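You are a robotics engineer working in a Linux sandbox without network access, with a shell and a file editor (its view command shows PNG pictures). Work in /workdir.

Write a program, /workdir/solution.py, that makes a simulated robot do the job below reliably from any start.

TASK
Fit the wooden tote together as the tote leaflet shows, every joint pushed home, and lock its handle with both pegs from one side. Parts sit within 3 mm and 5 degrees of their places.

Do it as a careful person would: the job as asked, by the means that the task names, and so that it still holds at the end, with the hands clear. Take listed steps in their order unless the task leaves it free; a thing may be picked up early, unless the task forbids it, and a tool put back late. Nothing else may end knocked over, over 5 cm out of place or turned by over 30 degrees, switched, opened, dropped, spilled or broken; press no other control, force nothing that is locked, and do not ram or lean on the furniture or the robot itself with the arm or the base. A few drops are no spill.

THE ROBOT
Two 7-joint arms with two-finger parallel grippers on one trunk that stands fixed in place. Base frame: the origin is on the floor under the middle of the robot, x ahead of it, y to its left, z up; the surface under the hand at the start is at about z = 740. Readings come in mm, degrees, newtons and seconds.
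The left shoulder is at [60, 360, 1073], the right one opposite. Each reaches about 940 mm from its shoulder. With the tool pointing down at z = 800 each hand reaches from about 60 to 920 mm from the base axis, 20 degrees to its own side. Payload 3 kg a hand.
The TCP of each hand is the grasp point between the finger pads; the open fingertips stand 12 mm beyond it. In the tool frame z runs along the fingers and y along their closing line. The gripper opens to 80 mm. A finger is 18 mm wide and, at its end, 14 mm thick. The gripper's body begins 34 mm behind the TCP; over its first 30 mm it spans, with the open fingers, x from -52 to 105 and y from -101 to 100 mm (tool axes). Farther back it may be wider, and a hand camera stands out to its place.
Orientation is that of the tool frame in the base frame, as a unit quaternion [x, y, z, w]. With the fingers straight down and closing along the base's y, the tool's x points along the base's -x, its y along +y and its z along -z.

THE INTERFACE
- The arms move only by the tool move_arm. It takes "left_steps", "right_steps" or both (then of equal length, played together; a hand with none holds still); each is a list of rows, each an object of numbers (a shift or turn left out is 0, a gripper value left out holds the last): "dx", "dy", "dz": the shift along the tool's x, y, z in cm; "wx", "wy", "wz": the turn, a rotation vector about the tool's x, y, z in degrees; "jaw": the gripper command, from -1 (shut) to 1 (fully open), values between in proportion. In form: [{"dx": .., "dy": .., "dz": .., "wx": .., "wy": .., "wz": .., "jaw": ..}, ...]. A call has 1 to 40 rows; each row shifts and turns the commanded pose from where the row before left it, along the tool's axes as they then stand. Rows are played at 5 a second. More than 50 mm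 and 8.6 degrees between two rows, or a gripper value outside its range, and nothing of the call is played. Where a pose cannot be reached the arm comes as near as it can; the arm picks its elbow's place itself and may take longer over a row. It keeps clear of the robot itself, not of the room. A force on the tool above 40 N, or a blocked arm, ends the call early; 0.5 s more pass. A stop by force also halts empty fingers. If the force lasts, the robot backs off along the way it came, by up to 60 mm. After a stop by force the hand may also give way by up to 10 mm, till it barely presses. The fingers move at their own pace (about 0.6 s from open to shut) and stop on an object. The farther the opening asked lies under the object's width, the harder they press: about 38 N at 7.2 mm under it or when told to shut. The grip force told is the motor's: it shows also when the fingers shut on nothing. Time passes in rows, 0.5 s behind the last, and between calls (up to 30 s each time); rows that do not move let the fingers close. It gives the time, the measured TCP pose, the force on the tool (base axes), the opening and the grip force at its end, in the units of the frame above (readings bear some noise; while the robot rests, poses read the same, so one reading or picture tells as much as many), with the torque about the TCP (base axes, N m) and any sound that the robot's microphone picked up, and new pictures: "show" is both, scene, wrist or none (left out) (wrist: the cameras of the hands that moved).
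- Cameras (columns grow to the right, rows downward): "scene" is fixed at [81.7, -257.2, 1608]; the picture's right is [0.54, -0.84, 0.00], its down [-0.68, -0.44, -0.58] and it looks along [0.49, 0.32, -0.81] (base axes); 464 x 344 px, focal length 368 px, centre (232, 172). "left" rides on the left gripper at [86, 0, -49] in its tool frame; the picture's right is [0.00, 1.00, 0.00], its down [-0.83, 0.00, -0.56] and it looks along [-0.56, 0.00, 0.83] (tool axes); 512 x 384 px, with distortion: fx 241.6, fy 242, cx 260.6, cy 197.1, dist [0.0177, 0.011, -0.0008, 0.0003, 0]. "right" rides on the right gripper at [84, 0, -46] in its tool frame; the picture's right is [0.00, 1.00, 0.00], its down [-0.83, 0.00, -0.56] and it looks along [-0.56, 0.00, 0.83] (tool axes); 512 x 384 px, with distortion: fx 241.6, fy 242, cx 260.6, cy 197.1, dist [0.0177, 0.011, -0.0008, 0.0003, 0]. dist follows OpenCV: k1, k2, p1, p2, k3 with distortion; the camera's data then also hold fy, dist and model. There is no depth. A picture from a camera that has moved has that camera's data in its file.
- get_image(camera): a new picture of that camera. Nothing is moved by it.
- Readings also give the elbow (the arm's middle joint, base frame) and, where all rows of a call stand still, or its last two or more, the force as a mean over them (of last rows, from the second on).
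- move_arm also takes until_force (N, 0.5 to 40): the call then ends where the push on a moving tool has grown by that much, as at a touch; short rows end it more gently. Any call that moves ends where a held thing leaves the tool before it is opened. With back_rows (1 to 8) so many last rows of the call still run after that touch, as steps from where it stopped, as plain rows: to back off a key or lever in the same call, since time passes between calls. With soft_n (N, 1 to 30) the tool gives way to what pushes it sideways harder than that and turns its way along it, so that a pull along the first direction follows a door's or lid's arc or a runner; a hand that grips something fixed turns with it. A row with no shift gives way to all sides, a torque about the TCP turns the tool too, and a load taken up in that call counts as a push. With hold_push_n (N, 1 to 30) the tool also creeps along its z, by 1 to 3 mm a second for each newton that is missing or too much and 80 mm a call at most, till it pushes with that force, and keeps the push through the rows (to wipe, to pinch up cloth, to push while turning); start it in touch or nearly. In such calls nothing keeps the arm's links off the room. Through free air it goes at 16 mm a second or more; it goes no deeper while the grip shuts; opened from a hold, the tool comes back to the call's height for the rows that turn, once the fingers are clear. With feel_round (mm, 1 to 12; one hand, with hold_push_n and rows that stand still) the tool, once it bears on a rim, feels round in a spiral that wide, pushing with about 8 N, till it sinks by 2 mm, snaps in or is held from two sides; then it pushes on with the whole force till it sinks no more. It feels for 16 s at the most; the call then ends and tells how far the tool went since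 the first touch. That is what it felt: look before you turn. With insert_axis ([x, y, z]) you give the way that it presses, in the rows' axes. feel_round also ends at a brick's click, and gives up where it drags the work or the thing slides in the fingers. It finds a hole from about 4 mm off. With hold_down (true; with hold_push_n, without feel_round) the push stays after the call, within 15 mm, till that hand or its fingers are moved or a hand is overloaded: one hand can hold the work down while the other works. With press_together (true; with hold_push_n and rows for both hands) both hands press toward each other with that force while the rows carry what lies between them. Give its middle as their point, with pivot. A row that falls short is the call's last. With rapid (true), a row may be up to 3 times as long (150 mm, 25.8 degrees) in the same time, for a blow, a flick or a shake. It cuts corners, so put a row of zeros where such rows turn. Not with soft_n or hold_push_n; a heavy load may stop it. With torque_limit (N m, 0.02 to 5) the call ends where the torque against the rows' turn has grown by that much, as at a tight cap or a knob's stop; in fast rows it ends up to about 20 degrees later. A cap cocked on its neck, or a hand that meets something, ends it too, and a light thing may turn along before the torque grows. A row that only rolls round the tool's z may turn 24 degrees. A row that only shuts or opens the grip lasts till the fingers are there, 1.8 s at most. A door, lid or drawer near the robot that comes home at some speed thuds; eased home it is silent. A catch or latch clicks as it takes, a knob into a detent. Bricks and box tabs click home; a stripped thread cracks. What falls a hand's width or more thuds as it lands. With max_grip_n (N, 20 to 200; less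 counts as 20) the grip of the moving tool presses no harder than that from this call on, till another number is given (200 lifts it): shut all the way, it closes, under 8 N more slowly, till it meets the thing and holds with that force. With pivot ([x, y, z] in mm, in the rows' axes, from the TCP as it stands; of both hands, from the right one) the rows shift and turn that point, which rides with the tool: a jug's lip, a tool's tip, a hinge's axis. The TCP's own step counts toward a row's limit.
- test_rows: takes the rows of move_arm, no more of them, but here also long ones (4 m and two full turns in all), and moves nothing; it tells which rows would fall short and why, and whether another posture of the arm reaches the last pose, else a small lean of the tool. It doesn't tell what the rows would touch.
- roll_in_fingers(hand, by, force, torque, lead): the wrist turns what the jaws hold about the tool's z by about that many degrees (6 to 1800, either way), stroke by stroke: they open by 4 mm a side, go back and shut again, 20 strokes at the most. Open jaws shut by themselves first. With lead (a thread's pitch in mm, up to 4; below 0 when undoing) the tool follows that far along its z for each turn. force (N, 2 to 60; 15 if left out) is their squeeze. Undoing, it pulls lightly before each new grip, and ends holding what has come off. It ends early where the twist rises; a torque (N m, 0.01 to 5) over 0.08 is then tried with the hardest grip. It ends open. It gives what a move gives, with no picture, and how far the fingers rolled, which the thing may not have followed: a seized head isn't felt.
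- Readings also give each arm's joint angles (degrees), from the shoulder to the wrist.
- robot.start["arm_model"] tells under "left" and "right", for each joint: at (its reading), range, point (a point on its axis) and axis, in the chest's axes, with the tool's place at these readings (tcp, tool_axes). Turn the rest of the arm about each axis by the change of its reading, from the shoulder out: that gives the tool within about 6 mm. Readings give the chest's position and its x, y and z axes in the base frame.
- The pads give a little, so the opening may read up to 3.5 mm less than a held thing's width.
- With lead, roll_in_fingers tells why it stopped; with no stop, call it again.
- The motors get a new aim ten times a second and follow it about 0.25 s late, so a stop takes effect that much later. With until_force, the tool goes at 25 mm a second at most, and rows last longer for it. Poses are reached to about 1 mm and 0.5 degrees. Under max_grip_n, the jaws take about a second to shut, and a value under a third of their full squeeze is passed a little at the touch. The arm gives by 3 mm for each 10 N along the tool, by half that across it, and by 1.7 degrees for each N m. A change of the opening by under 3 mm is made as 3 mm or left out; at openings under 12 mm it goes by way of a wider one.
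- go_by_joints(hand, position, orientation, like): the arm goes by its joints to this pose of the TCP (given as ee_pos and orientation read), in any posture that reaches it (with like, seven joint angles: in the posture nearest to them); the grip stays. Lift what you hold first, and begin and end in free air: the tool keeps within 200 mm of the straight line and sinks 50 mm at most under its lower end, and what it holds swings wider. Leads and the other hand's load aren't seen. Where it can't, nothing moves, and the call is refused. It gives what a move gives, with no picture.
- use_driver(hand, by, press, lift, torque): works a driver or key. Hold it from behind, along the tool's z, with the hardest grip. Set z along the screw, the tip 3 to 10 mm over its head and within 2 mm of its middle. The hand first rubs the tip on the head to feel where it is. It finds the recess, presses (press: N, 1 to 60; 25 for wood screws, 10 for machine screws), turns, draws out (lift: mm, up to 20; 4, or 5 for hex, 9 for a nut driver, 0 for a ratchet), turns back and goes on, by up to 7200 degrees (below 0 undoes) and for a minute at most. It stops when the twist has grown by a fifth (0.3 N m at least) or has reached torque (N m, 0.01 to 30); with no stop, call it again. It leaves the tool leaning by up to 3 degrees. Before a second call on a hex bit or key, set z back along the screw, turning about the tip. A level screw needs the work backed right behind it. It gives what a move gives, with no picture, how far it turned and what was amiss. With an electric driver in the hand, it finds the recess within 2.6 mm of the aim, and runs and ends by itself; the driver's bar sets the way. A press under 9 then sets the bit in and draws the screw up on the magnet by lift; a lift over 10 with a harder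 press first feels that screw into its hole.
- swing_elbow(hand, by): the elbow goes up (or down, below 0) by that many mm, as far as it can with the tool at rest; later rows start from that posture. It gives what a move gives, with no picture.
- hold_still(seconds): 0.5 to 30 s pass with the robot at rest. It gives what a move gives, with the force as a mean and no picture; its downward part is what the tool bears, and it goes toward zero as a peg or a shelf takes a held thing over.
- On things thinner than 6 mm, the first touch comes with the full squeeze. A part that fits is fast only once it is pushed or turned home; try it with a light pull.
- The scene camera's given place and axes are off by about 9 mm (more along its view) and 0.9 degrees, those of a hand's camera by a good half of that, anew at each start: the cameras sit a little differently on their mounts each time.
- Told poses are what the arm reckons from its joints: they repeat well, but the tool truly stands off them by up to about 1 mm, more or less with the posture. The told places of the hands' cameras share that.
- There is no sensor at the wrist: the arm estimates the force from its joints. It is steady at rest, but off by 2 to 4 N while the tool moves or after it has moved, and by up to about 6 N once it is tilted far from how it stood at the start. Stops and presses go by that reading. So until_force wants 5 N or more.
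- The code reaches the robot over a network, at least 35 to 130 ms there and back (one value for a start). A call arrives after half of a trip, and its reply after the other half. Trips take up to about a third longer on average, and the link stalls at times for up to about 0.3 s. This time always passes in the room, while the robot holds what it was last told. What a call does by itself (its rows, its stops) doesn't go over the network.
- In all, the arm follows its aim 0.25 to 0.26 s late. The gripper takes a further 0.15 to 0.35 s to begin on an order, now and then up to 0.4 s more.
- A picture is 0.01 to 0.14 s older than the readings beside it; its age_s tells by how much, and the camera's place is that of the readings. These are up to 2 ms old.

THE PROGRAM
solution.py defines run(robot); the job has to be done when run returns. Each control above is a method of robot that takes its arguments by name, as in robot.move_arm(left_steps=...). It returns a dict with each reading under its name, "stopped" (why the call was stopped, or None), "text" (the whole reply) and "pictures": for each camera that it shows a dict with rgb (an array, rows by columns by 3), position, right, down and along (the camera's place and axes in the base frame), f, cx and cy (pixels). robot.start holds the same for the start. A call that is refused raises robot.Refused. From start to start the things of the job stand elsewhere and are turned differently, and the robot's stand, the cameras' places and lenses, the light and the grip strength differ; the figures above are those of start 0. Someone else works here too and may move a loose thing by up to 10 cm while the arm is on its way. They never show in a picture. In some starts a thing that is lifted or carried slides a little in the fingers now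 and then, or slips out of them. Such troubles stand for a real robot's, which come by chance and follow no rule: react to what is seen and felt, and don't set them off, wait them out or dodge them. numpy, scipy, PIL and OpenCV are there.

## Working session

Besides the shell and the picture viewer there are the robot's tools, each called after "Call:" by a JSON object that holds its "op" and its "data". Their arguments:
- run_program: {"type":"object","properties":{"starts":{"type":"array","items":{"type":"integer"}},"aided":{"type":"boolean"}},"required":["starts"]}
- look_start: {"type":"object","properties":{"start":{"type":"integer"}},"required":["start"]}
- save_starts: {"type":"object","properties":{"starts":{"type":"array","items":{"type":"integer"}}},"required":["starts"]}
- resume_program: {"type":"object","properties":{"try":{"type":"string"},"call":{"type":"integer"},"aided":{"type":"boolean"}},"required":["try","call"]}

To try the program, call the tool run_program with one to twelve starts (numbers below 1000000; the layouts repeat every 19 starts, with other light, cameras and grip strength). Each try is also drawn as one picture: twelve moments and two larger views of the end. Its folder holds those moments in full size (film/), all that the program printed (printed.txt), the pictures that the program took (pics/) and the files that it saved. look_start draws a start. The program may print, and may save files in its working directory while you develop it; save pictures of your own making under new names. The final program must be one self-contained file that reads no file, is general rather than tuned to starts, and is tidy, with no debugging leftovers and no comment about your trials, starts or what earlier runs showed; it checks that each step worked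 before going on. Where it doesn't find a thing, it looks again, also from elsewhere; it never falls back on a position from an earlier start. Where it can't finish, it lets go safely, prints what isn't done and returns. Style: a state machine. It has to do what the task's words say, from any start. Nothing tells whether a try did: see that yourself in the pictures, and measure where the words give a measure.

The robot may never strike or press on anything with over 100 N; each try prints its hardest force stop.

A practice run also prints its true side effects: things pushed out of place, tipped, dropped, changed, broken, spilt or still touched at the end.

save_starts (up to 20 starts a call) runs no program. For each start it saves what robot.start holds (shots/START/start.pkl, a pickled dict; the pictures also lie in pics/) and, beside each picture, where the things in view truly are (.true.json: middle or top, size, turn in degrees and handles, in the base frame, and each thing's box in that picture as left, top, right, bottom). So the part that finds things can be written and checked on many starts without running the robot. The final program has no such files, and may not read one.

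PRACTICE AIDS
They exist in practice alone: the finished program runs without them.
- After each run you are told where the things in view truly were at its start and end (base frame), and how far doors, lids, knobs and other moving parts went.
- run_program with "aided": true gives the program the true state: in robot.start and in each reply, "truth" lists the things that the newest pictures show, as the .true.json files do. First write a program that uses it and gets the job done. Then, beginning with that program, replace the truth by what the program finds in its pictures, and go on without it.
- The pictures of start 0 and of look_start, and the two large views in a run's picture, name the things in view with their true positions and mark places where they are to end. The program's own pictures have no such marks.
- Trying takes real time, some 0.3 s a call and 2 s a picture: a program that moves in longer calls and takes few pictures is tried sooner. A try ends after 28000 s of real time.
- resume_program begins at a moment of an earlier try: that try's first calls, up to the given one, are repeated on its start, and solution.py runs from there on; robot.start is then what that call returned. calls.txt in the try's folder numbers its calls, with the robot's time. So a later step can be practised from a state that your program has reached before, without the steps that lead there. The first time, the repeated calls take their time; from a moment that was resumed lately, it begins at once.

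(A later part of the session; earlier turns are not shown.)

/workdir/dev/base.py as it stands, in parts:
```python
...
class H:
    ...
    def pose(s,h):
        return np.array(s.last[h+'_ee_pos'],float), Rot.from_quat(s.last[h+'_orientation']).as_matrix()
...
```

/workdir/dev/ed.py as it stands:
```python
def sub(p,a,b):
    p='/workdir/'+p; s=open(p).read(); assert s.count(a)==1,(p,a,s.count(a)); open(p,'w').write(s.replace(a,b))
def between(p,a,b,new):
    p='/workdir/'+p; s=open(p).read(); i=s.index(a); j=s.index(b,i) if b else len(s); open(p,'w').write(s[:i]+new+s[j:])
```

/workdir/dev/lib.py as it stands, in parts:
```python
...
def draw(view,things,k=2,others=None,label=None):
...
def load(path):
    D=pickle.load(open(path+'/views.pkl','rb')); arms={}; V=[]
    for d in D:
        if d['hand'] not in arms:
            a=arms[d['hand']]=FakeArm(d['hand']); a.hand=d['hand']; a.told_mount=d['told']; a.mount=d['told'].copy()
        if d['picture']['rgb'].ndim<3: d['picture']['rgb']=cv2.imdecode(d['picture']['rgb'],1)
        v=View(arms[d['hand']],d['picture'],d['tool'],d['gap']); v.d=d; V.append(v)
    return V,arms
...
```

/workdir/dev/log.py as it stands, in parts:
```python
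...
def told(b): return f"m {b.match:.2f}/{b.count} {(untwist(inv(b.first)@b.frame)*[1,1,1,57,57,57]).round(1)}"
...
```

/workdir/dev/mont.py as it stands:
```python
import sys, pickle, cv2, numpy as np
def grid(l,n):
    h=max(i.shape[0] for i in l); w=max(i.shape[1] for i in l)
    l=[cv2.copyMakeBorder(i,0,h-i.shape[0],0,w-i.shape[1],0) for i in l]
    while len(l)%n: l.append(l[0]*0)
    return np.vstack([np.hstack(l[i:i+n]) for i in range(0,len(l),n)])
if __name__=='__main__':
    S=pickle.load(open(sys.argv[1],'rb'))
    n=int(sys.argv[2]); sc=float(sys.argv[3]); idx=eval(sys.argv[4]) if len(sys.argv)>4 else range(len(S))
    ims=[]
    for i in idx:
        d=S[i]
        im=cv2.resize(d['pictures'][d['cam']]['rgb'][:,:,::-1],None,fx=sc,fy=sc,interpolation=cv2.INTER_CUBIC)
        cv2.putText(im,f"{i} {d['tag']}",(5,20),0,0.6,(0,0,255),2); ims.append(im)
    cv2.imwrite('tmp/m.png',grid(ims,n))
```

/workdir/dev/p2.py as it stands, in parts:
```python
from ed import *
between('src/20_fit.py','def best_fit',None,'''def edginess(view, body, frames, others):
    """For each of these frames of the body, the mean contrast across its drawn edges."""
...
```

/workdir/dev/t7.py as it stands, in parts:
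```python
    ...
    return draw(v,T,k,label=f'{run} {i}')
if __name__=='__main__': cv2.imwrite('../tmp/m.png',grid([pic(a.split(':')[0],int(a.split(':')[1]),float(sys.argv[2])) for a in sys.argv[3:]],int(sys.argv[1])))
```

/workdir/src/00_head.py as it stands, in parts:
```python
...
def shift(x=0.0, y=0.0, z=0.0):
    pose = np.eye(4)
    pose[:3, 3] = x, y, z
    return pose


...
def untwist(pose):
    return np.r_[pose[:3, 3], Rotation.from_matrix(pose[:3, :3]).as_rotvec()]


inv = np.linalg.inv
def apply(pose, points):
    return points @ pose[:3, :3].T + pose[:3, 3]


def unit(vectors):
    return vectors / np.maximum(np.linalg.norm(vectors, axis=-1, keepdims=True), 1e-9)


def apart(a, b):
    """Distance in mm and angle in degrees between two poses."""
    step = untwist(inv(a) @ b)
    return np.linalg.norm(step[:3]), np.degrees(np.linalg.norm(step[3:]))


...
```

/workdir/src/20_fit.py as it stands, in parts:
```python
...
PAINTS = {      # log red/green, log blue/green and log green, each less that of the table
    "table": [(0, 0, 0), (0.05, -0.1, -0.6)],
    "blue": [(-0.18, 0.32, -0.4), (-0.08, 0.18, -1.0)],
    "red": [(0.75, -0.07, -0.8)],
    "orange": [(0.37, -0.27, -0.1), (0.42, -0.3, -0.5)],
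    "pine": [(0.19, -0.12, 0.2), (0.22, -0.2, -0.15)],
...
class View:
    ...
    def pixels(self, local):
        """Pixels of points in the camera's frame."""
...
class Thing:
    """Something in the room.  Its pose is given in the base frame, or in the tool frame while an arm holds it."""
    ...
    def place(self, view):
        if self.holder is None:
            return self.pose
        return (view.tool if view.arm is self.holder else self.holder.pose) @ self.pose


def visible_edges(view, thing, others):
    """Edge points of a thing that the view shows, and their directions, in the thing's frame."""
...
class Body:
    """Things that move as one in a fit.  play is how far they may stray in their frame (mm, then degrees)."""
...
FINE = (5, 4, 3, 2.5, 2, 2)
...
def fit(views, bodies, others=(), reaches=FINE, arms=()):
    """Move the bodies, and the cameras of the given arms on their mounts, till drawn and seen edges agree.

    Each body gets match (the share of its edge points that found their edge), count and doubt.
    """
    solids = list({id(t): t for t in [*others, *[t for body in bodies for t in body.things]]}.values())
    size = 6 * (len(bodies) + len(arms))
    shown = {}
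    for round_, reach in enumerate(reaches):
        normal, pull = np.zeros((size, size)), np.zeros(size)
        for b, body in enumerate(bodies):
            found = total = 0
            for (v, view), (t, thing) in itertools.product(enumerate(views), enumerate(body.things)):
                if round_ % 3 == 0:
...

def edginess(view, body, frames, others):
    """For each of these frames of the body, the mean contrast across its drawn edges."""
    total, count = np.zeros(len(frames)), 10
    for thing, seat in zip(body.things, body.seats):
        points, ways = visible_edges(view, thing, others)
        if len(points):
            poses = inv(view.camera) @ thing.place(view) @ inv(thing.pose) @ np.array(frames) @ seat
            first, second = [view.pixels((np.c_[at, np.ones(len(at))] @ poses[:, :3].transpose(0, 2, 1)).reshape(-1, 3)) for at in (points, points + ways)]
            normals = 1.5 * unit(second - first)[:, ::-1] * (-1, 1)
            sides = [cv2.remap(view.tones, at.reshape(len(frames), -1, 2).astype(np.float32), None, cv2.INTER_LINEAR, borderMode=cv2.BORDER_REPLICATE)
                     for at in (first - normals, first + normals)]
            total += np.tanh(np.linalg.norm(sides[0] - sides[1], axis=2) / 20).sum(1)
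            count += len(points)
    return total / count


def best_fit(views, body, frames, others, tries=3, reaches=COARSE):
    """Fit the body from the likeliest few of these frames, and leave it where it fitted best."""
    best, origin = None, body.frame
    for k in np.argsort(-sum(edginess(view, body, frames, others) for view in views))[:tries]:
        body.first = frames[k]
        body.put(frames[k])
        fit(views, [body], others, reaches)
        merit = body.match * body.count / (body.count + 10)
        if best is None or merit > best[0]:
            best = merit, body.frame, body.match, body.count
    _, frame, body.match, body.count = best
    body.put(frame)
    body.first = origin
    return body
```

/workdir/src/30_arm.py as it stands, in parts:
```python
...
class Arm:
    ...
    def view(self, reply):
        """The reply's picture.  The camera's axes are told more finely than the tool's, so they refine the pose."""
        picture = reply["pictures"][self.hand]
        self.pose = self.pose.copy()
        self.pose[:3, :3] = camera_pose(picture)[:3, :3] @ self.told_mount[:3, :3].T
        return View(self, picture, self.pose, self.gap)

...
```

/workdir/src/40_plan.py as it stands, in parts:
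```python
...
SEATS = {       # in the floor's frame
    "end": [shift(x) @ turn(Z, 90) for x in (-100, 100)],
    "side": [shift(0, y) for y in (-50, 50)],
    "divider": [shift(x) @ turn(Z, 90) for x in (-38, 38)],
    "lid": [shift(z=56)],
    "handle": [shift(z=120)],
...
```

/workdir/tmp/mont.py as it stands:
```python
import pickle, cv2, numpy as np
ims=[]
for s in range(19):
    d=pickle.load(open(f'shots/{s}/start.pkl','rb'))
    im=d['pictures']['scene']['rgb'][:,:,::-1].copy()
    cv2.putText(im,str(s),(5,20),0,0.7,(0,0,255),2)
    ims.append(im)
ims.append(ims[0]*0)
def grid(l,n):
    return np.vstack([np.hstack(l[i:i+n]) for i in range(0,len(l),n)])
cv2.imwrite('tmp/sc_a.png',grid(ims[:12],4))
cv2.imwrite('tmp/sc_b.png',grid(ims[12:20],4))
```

```bash
cd /workdir; cat runs/031_start2/log.txt | cut -c1-150 | tail -n +6
```

```text
== bring t=505.9 real=12
== align t=511.6 real=17
  in hand 3 m 0.96/83 [ 0.  -0.  -0.   0.   0.1 -0.1] 17.0
  tote m 0.88/276 [ 0.1  0.1  0.7 -0.1  0.   0.1] 
  in hand 4 m 0.89/82 [-0.   0.1 -0.1  0.  -0.2 -0.1] 17.0
  tote m 0.82/447 [-0.1  0.1 -0.   0.   0.2  0. ] 
  askew [ 0.37 -0.45 -0.3  -0.1  -0.05  0.21]
== start_peg t=515.9 real=22
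    fork 5 m 0.74/32 [-1.9 -1.3 -1.4  0.   0.1 -0.1]
    tip (-12, -2) [-0.82  1.21 -0.36] [0.1  0.09 0.19] [-0.89  0.45  1.3 ]
    fork 6 m 0.72/32 [-1.1 -0.1  0.1  0.  -0.1  0.1]
    tip (-12, -2) [-1.38  0.48 -0.22] [0.11 0.06 0.25] [-1.24  0.85  2.91]
    fork 7 m 0.70/32 [-0.8  0.1 -0.2 -0.   0.  -0.1]
    tip (-12, -2) [-1.86 -0.14 -0.16] [ 0.07 -0.06  0.29] [-0.48  0.34  3.3 ]
    fork 8 m 0.94/32 [4.3 0.  0.2 0.  0.  0.2]
    tip (4,) [-1.25 -0.32  0.05] [0.07 0.05 0.31] [-1.01  0.85  2.81]
    fork 9 m 0.97/30 [-0.2 -0.  -0.1  0.  -0.  -0. ]
    tip (-12, -2) [-2.95 -0.48 -0.57] [0.09 0.32 0.3 ] [-2.64 -0.33  2.1 ]
    fork 10 m 0.70/32 [-2.   0.  -0.2 -0.  -0.1 -0.2]
    tip (-12, -2) [-0.82  0.69 -1.39] [0.08 0.37 0.31] [ 0.35 -0.42  1.5 ]
    fork 11 m 0.65/32 [-1.7 -0.   0.2 -0.   0.   0.1]
    tip (-12, -2) [-1.39  0.21 -0.95] [0.1  0.33 0.33] [-0.43  0.89  2.11]
    fork 12 m 0.91/33 [ 4.1  0.2  0.   0.  -0.1  0. ]
    tip (4,) [-0.43  0.02 -1.02] [0.08 0.42 0.36] [-1.26 -0.25  0.8 ]
    fork 13 m 0.75/32 [-2.2 -0.   0.1 -0.   0.1 -0.1]
    tip (-12, -2) [-0.71  0.46 -0.87] [0.09 0.28 0.35] [-0.79  0.86  0.21]
    fork 14 m 0.68/32 [-1.7 -0.2 -0.2  0.  -0.1  0. ]
    tip (-12, -2) [-0.91 -0.68  0.93] [0.1  0.27 0.37] [-0.89  0.45  1.  ]
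    fork 15 m 0.85/26 [ 2.1  0.   0.1  0.   0.  -0. ]
    tip (-12, -2) [-5.58  0.06  1.2 ] [0.09 0.   0.37] [0.16 1.37 2.31]
    fork 16 m 0.97/34 [ 2.4 -0.3  0.5  0.   0.   0.2]
    tip (4,) [-0.57  0.59  1.8 ] [0.07 0.02 0.44] [-2.92  1.73  2.02]
    fork 17 m 0.93/30 [-0.8  0.5 -0.8 -0.  -0.  -0.1]
    tip (-12, -2) [-2.52  0.28  1.14] [0.08 0.35 0.39] [-1.47  0.41  2.1 ]
    fork 18 m 0.76/32 [-1.9 -0.2  0.2  0.   0.1  0.2]
    tip (-12, -2) [-0.96  0.19 -2.12] [0.09 0.32 0.41] [0.15 1.15 1.21]
    fork 19 m 0.67/30 [-1.7  0.2  0.1 -0.  -0.  -0.2]
    tip (-12, -2) [-1.79 -0.48 -2.4 ] [0.1  0.3  0.43] [-0.57  0.84  1.91]
    fork 20 m 0.46/28 [ 0.6 -0.2 -0.1  0.  -0.1  0.2]
    tip (-12, -2) [-4.34  0.85 -2.68] [ 0.08 -0.1   0.45] [ 0.04 -0.6   2.8 ]
    fork 21 m 0.83/32 [ 2.9 -0.1 -0.3  0.  -0.1 -0.2]
    tip (4,) [-0.8  -0.1  -2.84] [0.09 0.06 0.47] [-0.23 -0.46  2.4 ]
    fork 22 m 0.75/32 [-2.5  0.3  0.5 -0.   0.2  0. ]
    tip (-12, -2) [-1.81  0.15 -2.57] [ 0.08 -0.01  0.47] [-0.59 -0.26  0.1 ]
    fork 23 m 0.53/30 [-0.4 -0.2 -0.3  0.  -0.1 -0.2]
    tip (-12, -2) [-3.27 -0.23  1.49] [ 0.09 -0.09  0.44] [-0.53  0.26  2.1 ]
    fork 24 m 0.81/26 [ 1.   0.2 -0.  -0.  -0.1  0.2]
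    tip (-12, -2) [-5.46  0.67  2.44] [ 0.08 -0.1   0.47] [-0.58  0.19  0.3 ]
    fork 25 m 0.53/30 [-1.3 -0.3 -0.   0.   0.   0.2]
    tip (-12, -2) [-3.06 -0.07  2.45] [ 0.1  -0.14  0.51] [-1.27 -1.38  2.39]
    fork 26 m 0.97/32 [ 3.4  0.2  0.1  0.   0.  -0. ]
    tip (4,) [-2.29 -0.45  2.39] [ 0.09 -0.26  0.51] [-0.48 -2.02  1.79]
    fork 27 m 0.93/28 [-0.1 -0.4 -0.   0.  -0.1 -0.2]
    tip (-12, -2) [-4.25 -0.63  2.55] [ 0.09 -0.17  0.52] [-0.94  0.14  1.  ]
    fork 28 m 0.75/32 [-2.7  0.1 -0.1  0.  -0.1  0. ]
    tip (-12, -2) [-1.92  0.39 -2.57] [ 0.1  -0.05  0.52] [-0.4   0.31  1.6 ]
    fork 29 m 0.46/28 [ 0.  -0.1  0.2  0.   0.1  0.2]
    tip (-12, -2) [-4.43  0.02 -3.23] [ 0.09 -0.16  0.52] [-0.27 -0.32  1.3 ]
    fork 30 m 0.73/30 [-1.6  0.2 -0.2 -0.   0.1 -0.1]
    tip (-12, -2) [-2.96 -0.08 -4.12] [ 0.08 -0.11  0.53] [-0.84  0.76  1.81]
    fork 31 m 0.96/28 [ 4.2 -0.2  0.  -0.   0.   0.1]
    tip (4,) [-4.12 -0.2  -4.11] [ 0.11 -0.58  0.55] [-1.79  0.02  1.4 ]
Trouble: the peg did not go in
== align t=590.9 real=95
  in hand 32 m 0.91/82 [ 0.8 -0.1 -0.5 -0.  -0.4  0.1] 17.0
  tote m 0.87/277 [-0.2 -0.3  0.4 -0.  -0.1 -0. ] 
  in hand 33 m 0.92/82 [-0.   0.  -0.1 -0.  -0.2 -0. ] 17.0
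  tote m 0.84/464 [ 0.1  0.1 -0.4  0.1  0.  -0. ] 
  askew [ 2.59  0.8  -0.75  0.03  0.4   0.19]
  in hand 34 m 0.89/82 [ 0.   0.  -0.   0.   0.1 -0. ] 17.0
  tote m 0.84/636 [-0.1  0.1 -0.4  0.1  0.2  0.1] 
  askew [ 0.39 -0.61  0.   -0.15 -0.28  0.1 ]
== start_peg t=601.2 real=107
    fork 35 m 0.55/30 [-3.  -1.5 -1.5 -0.   0.   0.3]
    tip (-12, -2) [-2.32  1.01  0.29] [ 0.16 -0.23 -0.25] [-1.62 -0.53  2.19]
    fork 36 m 0.81/26 [ 1.1  0.3  0.2 -0.  -0.  -0.5]
    tip (-12, -2) [-5.78 -0.23  0.25] [ 0.13 -0.25 -0.26] [-0.8  0.4  1.9]
    fork 37 m 0.99/32 [ 1.9 -0.1 -0.2 -0.  -0.   0.1]
    tip (4,) [-0.86  0.1  -0.12] [ 0.15 -0.15 -0.24] [-1.2   0.94  2.21]
    fork 38 m 0.51/32 [-2.6 -0.1  0.2  0.  -0.1 -0.1]
    tip (-12, -2) [-1.88  0.05  0.35] [ 0.16 -0.26 -0.24] [-0.95 -0.75  0.99]
    fork 39 m 0.86/26 [ 0.8 -0.3 -1.  -0.  -0.   0.2]
    tip (-12, -2) [-5.74  0.25 -1.42] [ 0.15 -0.29 -0.26] [-1.48 -0.03  0.6 ]
    fork 40 m 0.97/34 [ 1.7  0.4  0.7 -0.  -0.  -0.1]
    tip (4,) [-0.26  0.04 -1.67] [ 0.13 -0.15 -0.26] [-0.53  0.49  1.  ]
    fork 41 m 0.69/32 [-2.9 -0.2  0.3  0.   0.   0.1]
    tip (-12, -2) [-1.56  0.24 -1.65] [ 0.14 -0.06 -0.24] [-0.33 -0.63  1.39]
    fork 42 m 0.88/26 [ 1.3  0.1 -0.  -0.   0.  -0.2]
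    tip (-12, -2) [-5.61 -0.48  0.83] [ 0.12 -0.23 -0.24] [-0.77 -0.63  1.59]
    fork 43 m 0.50/30 [-1.4 -0.   0.  -0.  -0.1 -0.1]
    tip (-12, -2) [-3.14  0.37  0.87] [ 0.15 -0.2  -0.21] [-0.96 -0.78  3.39]
    fork 44 m 0.77/26 [ 0.9 -0.  -0.1  0.  -0.1 -0. ]
    tip (-12, -2) [-5.78 -0.04  1.45] [ 0.14 -0.27 -0.22] [-1.35 -0.22  1.7 ]
    fork 45 m 0.97/32 [ 2.5  0.   0.1 -0.   0.   0.2]
    tip (4,) [-1.22 -0.54  1.33] [ 0.14 -0.13 -0.26] [-1.71 -0.69 -0.01]
    fork 46 m 0.58/30 [-1.8  0.  -0.2  0.  -0.1 -0. ]
    tip (-12, -2) [-3.27  0.13  1.43] [ 0.15 -0.23 -0.21] [-1.16  0.58  2.4 ]
    fork 47 m 0.85/26 [ 0.2  0.1  0.3 -0.   0.1  0.2]
    tip (-12, -2) [-5.88  0.2  -1.7 ] [ 0.15 -0.21 -0.22] [-0.81  0.17  1.9 ]
    fork 48 m 0.43/28 [-1.6  0.1 -0.2 -0.  -0.1  0. ]
    tip (-12, -2) [-4.19 -0.15 -2.81] [ 0.17 -0.2  -0.23] [-1.53 -0.58  2.29]
    fork 49 m 0.94/30 [ 3.  -0.   0.1 -0.   0.1 -0.1]
    tip (4,) [-3.62 -0.47 -2.7 ] [ 0.16 -0.64 -0.26] [-0.64 -0.82  2.39]
    fork 50 m 0.50/30 [-2.8 -0.3  0.   0.  -0.1  0.1]
    tip (-12, -2) [-3.08 -0.26 -2.54] [ 0.15 -0.3  -0.23] [-0.9  -0.22  1.3 ]
    fork 51 m 0.78/25 [ 0.4 -0.7  1.6 -0.  -0.  -0.2]
    tip (-12, -2) [-6.29  0.6   1.62] [ 0.14 -0.22 -0.23] [-0.99  0.03  2.9 ]
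    fork 52 m 0.81/25 [-0.1  0.8 -1.5 -0.   0.1 -0.1]
    tip (-12, -2) [-5.84 -0.98  2.15] [ 0.13 -0.26 -0.23] [-1.5  -0.94  2.99]
    fork 53 m 0.47/30 [-3.2 -0.  -0.  -0.  -0.2  0.2]
    tip (-12, -2) [-3.21 -0.2   2.32] [ 0.14 -0.34 -0.24] [-0.99 -0.19  2.7 ]
    fork 54 m 0.54/32 [ 0.6  0.2 -0.1  0.  -0.  -0.1]
    tip (4,) [-1.87 -0.31  2.13] [ 0.13 -0.48 -0.21] [-1.61  0.36  2.2 ]
    fork 55 m 0.77/24 [ 0.1  1.  -0.6  0.   0.  -0.1]
    tip (-12, -2) [-6.78 -1.93  2.55] [ 0.15 -0.3  -0.22] [-0.52  0.93  1.81]
    fork 56 m 0.68/25 [ 1.   0.8  0.6  0.   0.  -0.1]
    tip (-12, -2) [-7.3  -0.6  -3.05] [ 0.15 -0.36 -0.22] [-0.82 -0.5   2.49]
    fork 57 m 0.57/23 [ 0.7  0.8  0.6 -0.   0.   0.1]
    tip (-12, -2) [-7.08 -1.3  -3.1 ] [ 0.14 -0.31 -0.2 ] [0.36 0.46 2.41]
    fork 58 m 0.56/28 [-2.7 -0.1 -1.4  0.   0.   0.1]
    tip (-12, -2) [-3.42 -0.27 -4.59] [ 0.13 -0.32 -0.18] [-0.41 -0.59  1.59]
    fork 59 m 0.77/26 [ 5.4 -2.1 -0.5 -0.   0.   0. ]
    tip (4,) [-5.65  2.26 -3.67] [ 0.15 -0.34 -0.19] [-0.9  -0.22  1.2 ]
Trouble: the peg did not go in
== align t=670.3 real=184
  in hand 60 m 0.91/83 [ 0.  -0.   0.1 -0.   0.2  0. ] 17.0
  tote m 0.86/275 [ 0.1 -0.2 -0.3 -0.3  0.  -0. ] 
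  in hand 61 m 0.89/82 [-0.   0.  -0.1  0.  -0.2 -0. ] 17.0
  tote m 0.82/460 [-0.1 -0.1  0.8 -0.  -0.1 -0. ] 
  askew [ 4.14 -0.59 -2.7  -0.05  0.31  0.14]
  in hand 62 m 0.91/82 [ 0.  0. -0.  0. -0. -0.] 17.0
  tote m 0.82/648 [-0.2  0.   0.2  0.1 -0.  -0. ] 
  askew [ 0.76  0.48 -0.37  0.21 -0.14  0.15]
== start_peg t=678.7 real=195
    fork 63 m 0.85/26 [-1.1 -1.3 -1.9  0.   0.1 -0.2]
    tip (-12, -2) [-5.52  1.57 -0.23] [-0.21 -0.13  0.15] [-0.89  0.23  1.4 ]
    fork 64 m 0.82/26 [-1.   0.1  0.1 -0.  -0.   0. ]
    tip (-12, -2) [-5.96  0.16  0.34] [-0.21 -0.19  0.14] [-0.95 -0.98  1.09]
    fork 65 m 0.93/30 [ 2.5  0.1  0.1  0.  -0.   0.3]
    tip (4,) [-3.51  0.09  0.1 ] [-0.22 -0.09  0.15] [-0.67 -0.22  0.5 ]
    fork 66 m 0.85/26 [-1.4  0.  -0.2 -0.   0.  -0.2]
    tip (-12, -2) [-5.46  0.35  0.11] [-0.21 -0.18  0.16] [-0.27 -0.1   1.7 ]
    fork 67 m 0.77/26 [-0.9 -0.   0.  -0.  -0.1  0.1]
    tip (-12, -2) [-5.99  0.04 -0.72] [-0.21 -0.23  0.18] [-0.05 -0.32  1.  ]
    fork 68 m 0.19/28 [-3.  -1.4  0.  -0.  -0.1  0.1]
    tip (-12, -2) [-3.87  1.37 -1.34] [-0.21 -0.2   0.19] [-0.09  0.04  1.  ]
    fork 69 m 0.77/24 [ 0.3  2.1 -0.2 -0.   0.1 -0.2]
    tip (-12, -2) [-7.2  -2.   -1.47] [-0.23 -0.22  0.17] [-1.07  0.1   0.2 ]
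    fork 70 m 0.92/26 [ 4.6 -0.7  0.3 -0.  -0.  -0.1]
    tip (4,) [-5.4   0.35 -1.51] [-0.21 -0.15  0.17] [-0.75  0.27  1.7 ]
    fork 71 m 0.88/26 [-1.1  0.  -0.1  0.   0.1 -0.1]
    tip (-12, -2) [-5.74  0.75 -1.31] [-0.21 -0.15  0.19] [ 0.97 -0.96  1.39]
    fork 72 m 0.84/26 [-0.8 -0.1  0.1 -0.  -0.  -0. ]
    tip (-12, -2) [-5.89 -0.24  0.44] [-0.21 -0.19  0.19] [-1.22 -1.3   2.59]
    fork 73 m 0.15/28 [-2.3 -0.9 -0.7 -0.   0.   0.2]
    tip (-12, -2) [-4.64  1.05  1.53] [-0.21 -0.19  0.17] [-0.97  0.49  1.81]
    fork 74 m 0.21/27 [-2.1  1.  -0.5 -0.  -0.  -0.3]
    tip (-12, -2) [-5.04 -0.52  0.99] [-0.22 -0.24  0.17] [-0.82 -1.15  0.59]
    fork 75 m 0.81/26 [ 4.3  0.1  1.3  0.  -0.1  0.1]
    tip (4,) [-5.81 -0.17  0.89] [-0.22 -0.17  0.18] [-0.47 -1.34  0.49]
    fork 76 m 0.67/27 [-1.  -0.1 -0.4 -0.  -0.1  0.1]
    tip (-12, -2) [-6.32 -0.13  1.2 ] [-0.22 -0.15  0.18] [-0.64 -1.03  2.09]
    fork 77 m 0.61/22 [ 1.4  0.1  0.2 -0.  -0.  -1. ]
    tip (-12, -2) [-8.94 -0.41 -1.75] [-0.23 -0.2   0.2 ] [-0.72 -0.31  0.8 ]
    fork 78 m 0.71/24 [-0.9 -0.4  1.   0.  -0.   0.9]
    tip (-12, -2) [-6.87 -0.1  -2.72] [-0.21 -0.23  0.2 ] [-1.22  1.75  1.52]
    fork 79 m 0.75/32 [ 0.2  0.2 -1.   0.  -0.   0.1]
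    tip (4,) [-1.84  0.26 -3.21] [-0.22 -0.13  0.18] [-0.85 -0.14  3.  ]
    fork 80 m 0.59/22 [ 1.  -0.  -0.  -0.  -0.  -1.6]
    tip (-12, -2) [-9.08 -0.48 -2.86] [-0.21 -0.2   0.17] [-0.82 -0.94  1.69]
    fork 81 m 0.51/26 [-1.8 -0.1  1.  -0.  -0.2  0.5]
    tip (-12, -2) [-6.83  0.53  1.64] [-0.23 -0.29  0.13] [-1.12 -0.23  2.5 ]
    fork 82 m 1.00/50 [ 3.   0.2 -0.7 -0.   0.7  1. ]
    tip (-12, -2) [-11.23  -0.73   2.53] [-0.2  -0.16  0.18] [-0.98  0.27  2.1 ]
    fork 83 m 0.87/26 [-2.5 -0.1  0.  -0.   0.1  0.1]
    tip (-12, -2) [-5.73  0.27  2.58] [-0.2  -0.24  0.16] [-0.31 -0.18  1.2 ]
    fork 84 m 0.50/30 [ 0.3 -0.1 -0.2  0.  -0.  -0. ]
    tip (4,) [-2.99  0.64  2.04] [-0.22 -0.11  0.18] [-0.87  1.12  1.51]
    fork 85 m 1.00/46 [2.2 0.3 0.1 0.  0.5 0.3]
    tip (-12, -2) [-10.73   0.22   2.47] [-0.22 -0.19  0.16] [-0.49 -0.1   2.3 ]
    fork 86 m 0.81/26 [-2.5 -0.2 -0.1 -0.  -0.1  0.1]
    tip (-12, -2) [-6.37 -0.17 -3.06] [-0.22 -0.22  0.19] [-0.39  0.3   2.9 ]
    fork 87 m 1.00/51 [ 2.5 -0.1 -0.4  0.  -0.2 -0.2]
    tip (-12, -2) [-10.99   0.15  -3.62] [-0.23 -0.14  0.18] [-0.93  0.58  2.11]
    fork 88 m 0.41/36 [-4.7  0.1  0.4 -0.  -0.3 -0.2]
    tip (4,) [ 2.22  0.33 -3.95] [-0.23 -0.02  0.19] [-1.07  0.09  1.9 ]
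    fork 89 m 0.98/30 [ 5.2 -0.   0.   0.  -0.1  0.2]
    tip (9,) [-3.84  0.37 -3.7 ] [-0.22 -0.67  0.18] [-1.07  0.09  1.8 ]
Trouble: the peg did not go in
== align t=752.1 real=273
  in hand 90 m 0.94/83 [ 0.9 -0.  -0.5 -0.  -0.2  0. ] 17.0
  tote m 0.86/272 [ 0.2 -0.1 -0.2 -0.2  0.   0. ] 
  in hand 91 m 0.89/82 [ 0.   0.  -0.1  0.  -0.2 -0. ] 17.0
  tote m 0.79/493 [-0.1  0.2 -0.2  0.1  0.   0. ] 
  askew [ 6.45 -1.73 -3.51 -0.08  0.34  0.24]
  in hand 92 m 0.89/82 [-0.1 -0.   0.  -0.  -0.1  0. ] 17.0
  tote m 0.77/656 [ 0.  -0.  -0.4 -0.   0.1  0. ] 
  askew [-0.17  0.61  0.87 -0.09  0.1  -0.18]
== start_peg t=760.5 real=284
    fork 93 m 0.71/24 [-1.9  1.2  1.  -0.   0.  -0.3]
    tip (-12, -2) [-6.72 -0.58 -0.09] [ 0.1   0.11 -0.18] [-1.7  -0.94  3.  ]
    fork 94 m 0.37/31 [ 2.   0.1 -0.9  0.   0.7  0.1]
    tip (-12, -2) [-10.73  -0.98   0.3 ] [ 0.11  0.13 -0.2 ] [-1.39 -0.99  2.5 ]
    fork 95 m 0.58/26 [-2.5 -1.1  0.6  0.   0.  -0.1]
    tip (-12, -2) [-6.42  1.25  0.41] [ 0.1   0.11 -0.19] [-1.75 -0.81  2.9 ]
    fork 96 m 0.88/49 [ 2.4 -2.2 -0.6  0.  -0.7 -0.2]
    tip (-12, -2) [-11.52   1.38  -0.16] [ 0.12  0.1  -0.21] [-1.27  1.22  0.72]
    fork 97 m 0.69/32 [-2.1  0.4 -1.  -0.   0.2  0.3]
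    tip (4,) [-1.02  0.24 -0.11] [ 0.09  0.18 -0.2 ] [0.21 1.   2.31]
    fork 98 m 1.00/51 [ 2.2  0.  -0.5 -0.   0.1  0.2]
    tip (-12, -2) [-11.23  -0.29   0.13] [ 0.11  0.18 -0.23] [-0.52  0.72  0.81]
    fork 99 m 0.80/24 [-2.5  0.1  0.2 -0.  -0.  -0.1]
    tip (-12, -2) [-6.41  0.72 -1.28] [ 0.1   0.11 -0.18] [0.27 0.08 0.1 ]
    fork 100 m 0.82/50 [ 2.2 -0.  -0.6  0.  -0.3 -1.4]
    tip (-12, -2) [-11.63  -0.51  -0.95] [ 0.1   0.01 -0.21] [ 0.13 -0.64  1.39]
    fork 101 m 0.78/24 [-2.4 -0.1  0.5  0.  -0.1  1.3]
    tip (-12, -2) [-6.68  0.07 -1.4 ] [ 0.1   0.08 -0.18] [-1.75 -0.34  0.9 ]
    fork 102 m 0.71/30 [-0.8 -0.   0.1  0.  -0.  -0. ]
    tip (4,) [-2.19 -0.1  -1.48] [ 0.1   0.06 -0.19] [-0.38  0.75  1.21]
    fork 103 m 0.63/49 [ 3.2 -0.1 -0.7 -0.  -0.3 -2.2]
    tip (-12, -2) [-12.61  -0.56  -1.89] [ 0.11  0.13 -0.2 ] [-0.38  0.75  1.21]
    fork 104 m 0.63/26 [-2.7  0.3  0.5 -0.  -0.1 -0.5]
    tip (-12, -2) [-6.91 -0.16  1.36] [ 0.1   0.13 -0.17] [0.24 0.43 1.4 ]
    fork 105 m 0.44/30 [ 0.2 -0.2  0.1  0.  -0.1  2. ]
    tip (4,) [-3.6   0.08  1.  ] [ 0.1   0.18 -0.16] [-0.29  1.15  1.51]
    fork 106 m 0.85/45 [ 2.8 -0.2 -0.5  0.  -0.4  0.5]
    tip (-12, -2) [-12.56   0.48   1.2 ] [ 0.11  0.3  -0.16] [-0.62  0.09  1.2 ]
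    fork 107 m 0.78/24 [-2.3  0.2  0.3  0.  -0.   0.2]
    tip (-12, -2) [-7.1   0.06 -2.54] [ 0.1   0.14 -0.17] [ 0.04 -0.6   1.29]
    fork 108 m 0.43/28 [ 0.1  0.2  0.1  0.   0.1 -0.2]
    tip (4,) [-4.35  0.34 -1.77] [ 0.1   0.15 -0.18] [-0.05 -0.54 -0.01]
    fork 109 m 0.71/51 [ 2.  -0.   1.2  0.   0.2 -1.2]
    tip (-12, -2) [-12.25  -0.64  -1.75] [ 0.11 -0.01 -0.2 ] [-0.98  0.04  1.8 ]
    fork 110 m 0.60/22 [-2.1 -0.1 -0.8  0.   0.1 -0.4]
    tip (-12, -2) [-8.32  0.08  1.4 ] [ 0.1   0.11 -0.17] [-1.69  0.19  1.31]
    fork 111 m 0.64/45 [ 2.   0.1 -0.8 -0.  -0.  -0.7]
    tip (-12, -2) [-12.24   0.07   2.04] [ 0.11  0.26 -0.16] [-0.86 -0.8   1.29]
    fork 112 m 0.54/22 [-2.1  1.9 -0.2  0.   0.1  2.2]
    tip (-12, -2) [-8.29 -1.67  2.06] [ 0.11  0.13 -0.14] [-0.7   0.58  0.81]
    fork 113 m 0.88/26 [ 0.9 -2.   0.8 -0.  -0.1  0.3]
    tip (4,) [-5.55  1.59  2.97] [ 0.1   0.12 -0.18] [-1.33  0.    1.81]
    fork 114 m 0.89/45 [ 1.2  0.1 -0.4 -0.   0.7 -0.2]
    tip (-12, -2) [-11.61   1.79   2.99] [ 0.09  0.15 -0.22] [-1.79  0.02  0.81]
    fork 115 m 0.94/52 [-0.1  0.4 -0.9  0.   0.7  0.3]
    tip (-12, -2) [-11.04  -0.19  -2.79] [ 0.12  0.1  -0.17] [-1.83 -0.08  2.31]
    fork 116 m 0.96/50 [-0.2 -0.1 -0.7 -0.   0.5  0.1]
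    tip (-12, -2) [-10.59   0.01  -3.53] [ 0.11  0.04 -0.17] [-1.6   0.14  1.71]
    fork 117 m 0.73/30 [-2.6 -0.5  1.6  0.  -0.2 -0.4]
    tip (4,) [-1.97  0.79 -4.05] [ 0.11  0.15 -0.18] [-2.36 -0.03  2.51]
Trouble: the peg did not go in
END 828.8
```

```bash
cd /workdir/dev; cat > p4.py <<'EOF'
from ed import *
between('src/20_fit.py','def edginess','def best_fit','''def edginess(view, body, frames, others):
    """For each of these frames of the body, how well its drawn edges lie on edges of its own paint."""
    total, count = np.zeros(len(frames)), 10
    for thing, seat in zip(body.things, body.seats):
        points, ways = visible_edges(view, thing, others)
        if len(points):
            poses = inv(view.camera) @ thing.place(view) @ inv(thing.pose) @ np.array(frames) @ seat
            first, second = [view.pixels((np.c_[at, np.ones(len(at))] @ poses[:, :3].transpose(0, 2, 1)).reshape(-1, 3)) for at in (points, points + ways)]
            normals = 2 * unit(second - first)[:, ::-1] * (-1, 1)
            layers = np.dstack([view.tones, np.float32(view.paints == list(PAINTS).index(thing.shape.paint))])
            one, two = [cv2.remap(layers, np.float32(at).reshape(len(frames), -1, 2), None, cv2.INTER_LINEAR, borderMode=cv2.BORDER_REPLICATE)
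                        for at in (first - normals, first + normals)]
            total += (np.tanh(np.linalg.norm(one - two, axis=2) / 20) * (0.3 + np.maximum(one, two)[..., 3])).sum(1)
            count += len(points)
    return total / count


''')
EOF
python p4.py; cat > t11.py <<'EOF'
from lib import *
ims=[]
for run,ids in (('031_start2',range(5,118)),):
    V,A=load('/workdir/runs/'+run); out=[]
    for i in ids:
        v=V[i]; v.arm.mount=v.d['mount']; v.arm.pose=v.tool; T=[Thing(k,p) for k,p in v.d['things']]; fl=T[0]
        peg=max((t for t in T if t.kind=='peg'),key=lambda t:t.pose[2,3]); seat=min((fl.pose@s for s in SEATS['peg']),key=lambda s:apart(s,peg.pose)[0])
        if abs(peg.pose[2,3]-seat[2,3])>8: continue
        if i==5: seat0=seat
        seat=seat0
        peg.pose,peg.holder=inv(v.tool)@peg.pose,v.arm
        fork=Thing('fork',seat); b=Body([fork],np.array([1,1,1,0.3,1,2])); t0=time.time()
        oth=[peg]+[t for t in T if t.kind in('handle','side')]
        best_fit([v],b,[seat@shift(x,y,z) for x in np.arange(-5,10,.4) for y in np.arange(-3,3.1,.4) for z in (-1.6,-.8,0,.8)],oth,4,FINE)
        tip=apply(inv(fork.pose)@peg.place(v),np.array([63.,0,0])); told=apply(inv(seat)@peg.place(v),np.array([63.,0,0])); u=untwist(inv(seat)@b.frame)
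        out.append(f'{i}:{b.match:.2f} {u[0]:.1f},{u[1]:.1f},{u[2]:.1f}'+(f' *tip {tip[0]:.1f},{tip[1]:.1f},{told[2]:.1f}' if told[0]>0 else ''))
print(' | '.join(out),time.time()-t0)
EOF
python t11.py
```

```text
5:0.72 -2.0,-1.3,-1.4 | 6:0.96 0.4,-1.4,-1.3 | 7:0.43 -2.0,-1.3,-1.4 | 8:0.97 0.5,-1.3,-1.3 | 9:0.96 0.3,-1.3,-1.3 | 10:0.70 -1.7,-1.3,-1.5 | 11:1.00 0.2,-1.3,-1.3 | 12:0.91 0.6,-1.1,-1.3 *tip -0.4,0.0,-0.9 | 13:0.35 0.9,3.1,0.8 | 14:0.96 0.5,-1.4,-1.4 | 15:0.85 -1.2,-1.3,-1.4 | 16:0.97 1.2,-1.7,-0.8 *tip -0.5,0.6,1.8 | 17:0.36 0.4,3.3,-1.7 | 18:0.38 0.5,2.4,-1.7 | 19:0.12 -1.2,1.4,-1.0 | 20:0.46 -2.5,-1.3,-1.4 | 21:0.76 0.4,-1.3,-1.6 | 22:0.75 -2.1,-1.1,-1.2 | 23:0.53 -2.4,-1.2,-1.6 | 24:0.81 -1.5,-1.0,-1.5 | 25:0.53 -2.7,-1.2,-1.6 | 26:0.97 0.6,-1.0,-1.4 | 27:0.93 0.6,-1.4,-1.4 | 28:0.93 0.5,-1.3,-1.5 | 29:0.50 -2.2,-1.4,-1.3 | 30:0.45 -1.9,-0.9,-0.3 | 31:0.96 0.5,-1.3,-1.5 | 33:0.59 -1.4,-1.4,-1.7 | 34:0.52 -2.4,-1.4,-1.5 | 35:0.52 -1.4,-1.4,-1.6 | 36:0.73 -1.2,-1.3,-1.4 | 37:0.99 0.5,-1.2,-1.6 | 38:0.43 0.9,2.3,-0.1 | 39:0.85 -1.2,-1.4,-1.6 | 40:0.97 0.4,-1.2,-1.7 *tip -0.3,0.0,-1.7 | 41:0.92 0.6,-1.4,-1.4 | 42:0.69 -1.1,0.1,-0.9 | 43:0.47 -2.2,-1.4,-1.4 | 44:0.67 -1.5,-1.2,-1.5 | 45:0.97 0.8,-1.4,-1.4 | 46:0.54 -1.1,-1.4,-1.6 | 47:0.43 -2.6,-1.3,-1.4 | 48:0.43 -2.3,-1.2,-1.6 | 49:0.94 0.5,-1.2,-1.4 | 50:0.50 -1.1,-1.5,-1.4 | 51:0.65 -0.4,-1.4,-1.3 | 52:0.58 -1.8,3.4,-1.0 | 53:0.62 -0.7,-1.4,-1.4 | 54:0.43 -2.9,-1.2,-1.5 | 55:1.00 0.1,-1.4,-1.5 | 56:0.98 0.1,-1.5,-1.6 | 57:0.95 -0.2,-1.3,-1.3 | 58:0.42 -0.3,0.1,-0.1 | 59:0.92 0.5,-1.1,-1.5 | 61:0.58 0.2,-1.2,-1.5 | 62:0.85 -1.1,-1.5,-1.6 | 63:0.85 -1.0,-1.5,-1.6 | 64:0.29 -0.9,0.6,0.8 | 65:0.34 0.5,3.3,-1.5 | 66:0.85 -0.9,-1.3,-1.5 | 67:0.77 -1.8,-1.3,-1.5 | 68:0.10 -4.4,2.1,0.1 | 69:0.87 0.0,-1.1,-1.7 | 70:0.50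 -1.3,-1.4,-1.4 | 71:0.88 -1.0,-1.3,-1.5 | 72:0.69 -1.6,-1.6,-1.3 | 73:0.08 -3.8,1.4,1.4 | 74:1.00 0.1,-1.4,-1.5 | 75:0.81 -1.9,-1.3,-1.3 | 76:0.62 -0.5,-1.2,-1.4 | 77:0.98 -0.2,-1.3,-1.4 | 78:0.58 -0.8,-1.4,-1.5 | 79:0.93 0.6,-1.3,-1.6 | 80:0.98 0.1,-1.4,-1.6 | 81:0.93 -0.1,-1.1,-1.3 | 82:1.00 0.1,-1.2,-1.2 | 83:0.67 -0.6,-1.3,-1.2 | 84:0.50 -2.1,-1.4,-1.4 | 85:1.00 0.1,-1.1,-1.4 | 86:0.11 -4.4,2.1,-0.7 | 87:0.99 0.1,-1.3,-1.7 | 88:0.97 0.7,-1.3,-1.4 | 89:0.98 0.6,-1.3,-1.3 | 91:0.80 0.1,-1.2,-2.1 | 92:0.50 -2.3,-1.2,-1.6 | 93:0.30 -4.7,2.0,-1.0 | 94:1.00 0.1,-1.5,-1.6 | 95:0.50 -0.7,-1.2,-1.5 | 96:0.91 0.1,-1.3,-1.6 | 97:0.38 0.6,3.3,-0.8 | 98:1.00 0.2,-1.3,-1.6 | 99:0.58 -0.6,-1.2,-1.5 | 100:0.86 -0.1,-1.3,-1.9 | 101:0.62 -0.9,-1.3,-1.5 | 102:0.48 -1.4,-1.3,-1.4 | 103:0.75 0.1,-1.2,-0.8 | 104:0.76 0.2,-1.4,-1.3 | 105:0.63 -0.6,0.2,-0.9 | 106:0.78 0.2,-1.4,-1.7 | 107:0.60 -0.8,-1.3,-1.6 | 108:0.43 -2.2,-1.1,-1.6 | 109:0.78 0.0,-1.5,-1.7 | 110:1.00 -0.1,-1.3,-1.3 | 111:0.79 0.1,-1.3,-1.9 | 112:1.00 -0.2,-1.4,-1.4 | 113:0.88 -1.3,-1.2,-1.5 | 114:0.89 0.1,-1.2,-1.6 | 115:0.99 -0.0,-1.2,-1.3 | 116:0.94 -0.1,-0.9,0.5 | 117:0.42 0.5,3.4,-0.7 0.12023210525512695
```

```bash
cd /workdir/dev; cat > t12.py <<'EOF'
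from lib import *
V,A=load('/workdir/runs/031_start2'); ims=[]
for i in (5,7,13):
    v=V[i]; v.arm.mount=v.d['mount']; v.arm.pose=v.tool; T=[Thing(k,p) for k,p in v.d['things']]; fl=T[0]
    peg=max((t for t in T if t.kind=='peg'),key=lambda t:t.pose[2,3]); seat=min((fl.pose@s for s in SEATS['peg']),key=lambda s:apart(s,peg.pose)[0])
    peg.pose,peg.holder=inv(v.tool)@peg.pose,v.arm
    fork=Thing('fork',seat@shift(.3,-1.3,-1.4)); b=Body([fork],np.array([1,1,1,0.3,1,2])); oth=[peg]+[t for t in T if t.kind in('handle','side')]
    ims.append(draw(v,[fork],1,oth)); ims.append(np.uint8([(90,140,90),(255,0,0),(0,0,255),(0,140,255),(150,210,230),(30,60,90),(255,255,255)])[v.paints])
    print(edginess(v,b,[seat@shift(x,-1.3,-1.4) for x in np.arange(-3,1.5,.2)],oth+[fork]).round(2))
cv2.imwrite('../tmp/m.png',grid(ims[::2]+ims[1::2],3))
EOF
python t12.py
```

```text
[0.34 0.34 0.34 0.43 0.42 0.42 0.5  0.44 0.4  0.41 0.42 0.43 0.44 0.45 0.52 0.65 0.78 0.75 0.67 0.68 0.6  0.51 0.55]
[0.3  0.3  0.31 0.32 0.34 0.34 0.35 0.37 0.35 0.36 0.37 0.4  0.46 0.51 0.6  0.7  0.82 0.82 0.69 0.64 0.6  0.58 0.54]
[0.36 0.37 0.37 0.38 0.41 0.46 0.47 0.47 0.49 0.47 0.45 0.46 0.47 0.47 0.49 0.53 0.67 0.81 0.82 0.73 0.69 0.65 0.6 ]
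```

View /workdir/tmp/m.png

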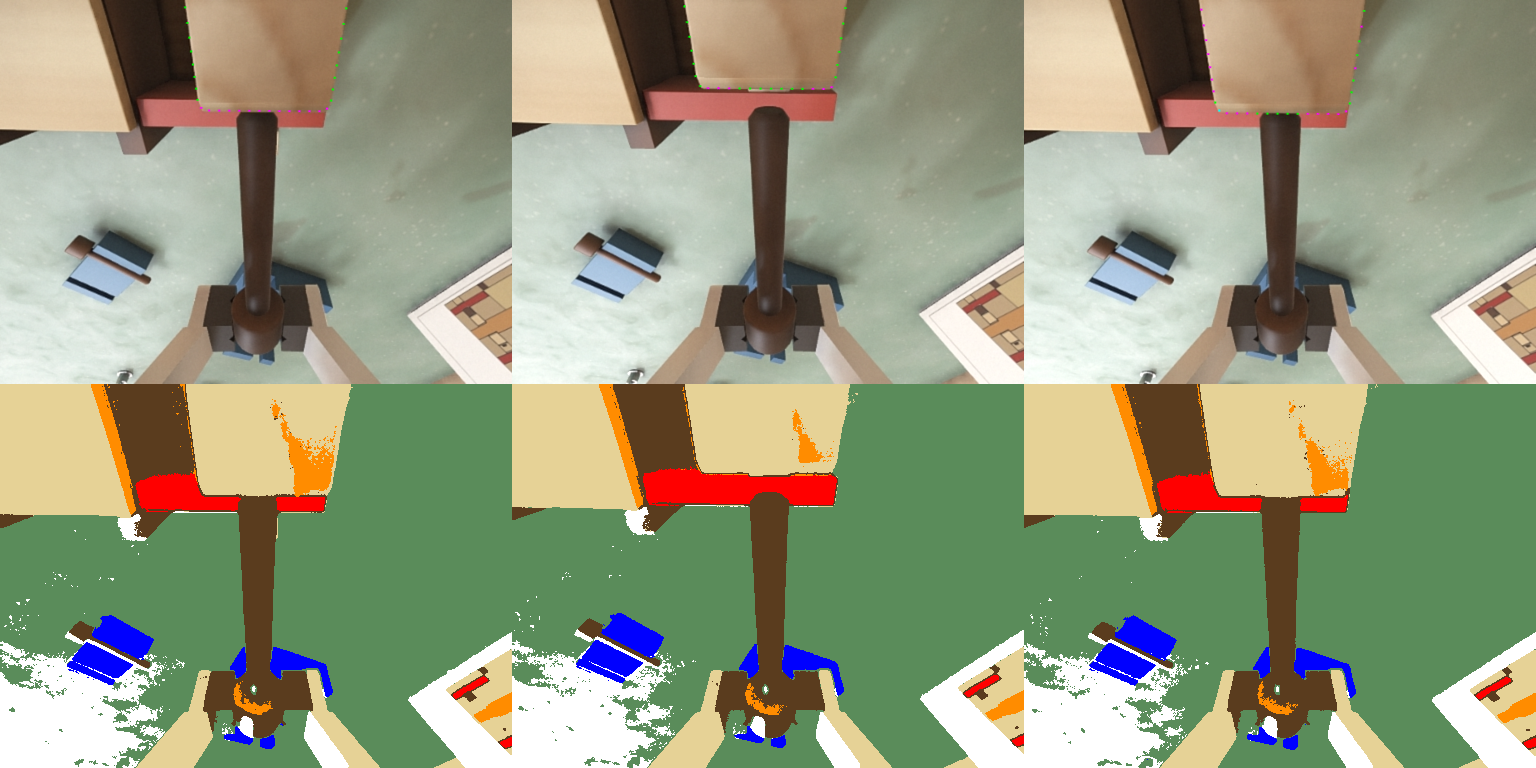

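```bash
cd /workdir/dev; python - <<'EOF'
from ed import *
sub('src/20_fit.py','''        points, ways = visible_edges(view, thing, others)
        if len(points):''','''        points, ways = visible_edges(view, thing, {*others, *body.things})
        if len(points):''')
sub('src/20_fit.py','solids = list({id(t): t for t in [*others, *[t for body in bodies for t in body.things]]}.values())','solids = {*others, *[thing for body in bodies for thing in body.things]}')
EOF
python t11.py | tr '|' '\n' | awk -F'[: ,]+' '{ if ($3<0.85 || $4<-0.4 || $4>1.5) print }' | tr '\n' '|'
```

```text
5:0.90 0.1,-1.3,-1.4 | 21:0.76 0.4,-1.3,-1.6 | 48:0.84 0.4,-1.2,-1.6 | 58:0.83 0.3,-1.3,-1.4 | 61:0.64 0.2,-1.2,-1.6 | 76:0.70 -0.0,-1.6,-0.2 | 78:0.80 0.3,-1.3,-1.5 | 91:0.80 0.1,-1.2,-2.1 | 93:0.83 0.4,-1.1,-1.6 | 103:0.75 0.1,-1.2,-0.8 | 106:0.78 0.2,-1.4,-1.7 | 109:0.78 0.0,-1.5,-1.7 | 111:0.79 0.1,-1.3,-1.9 |
```

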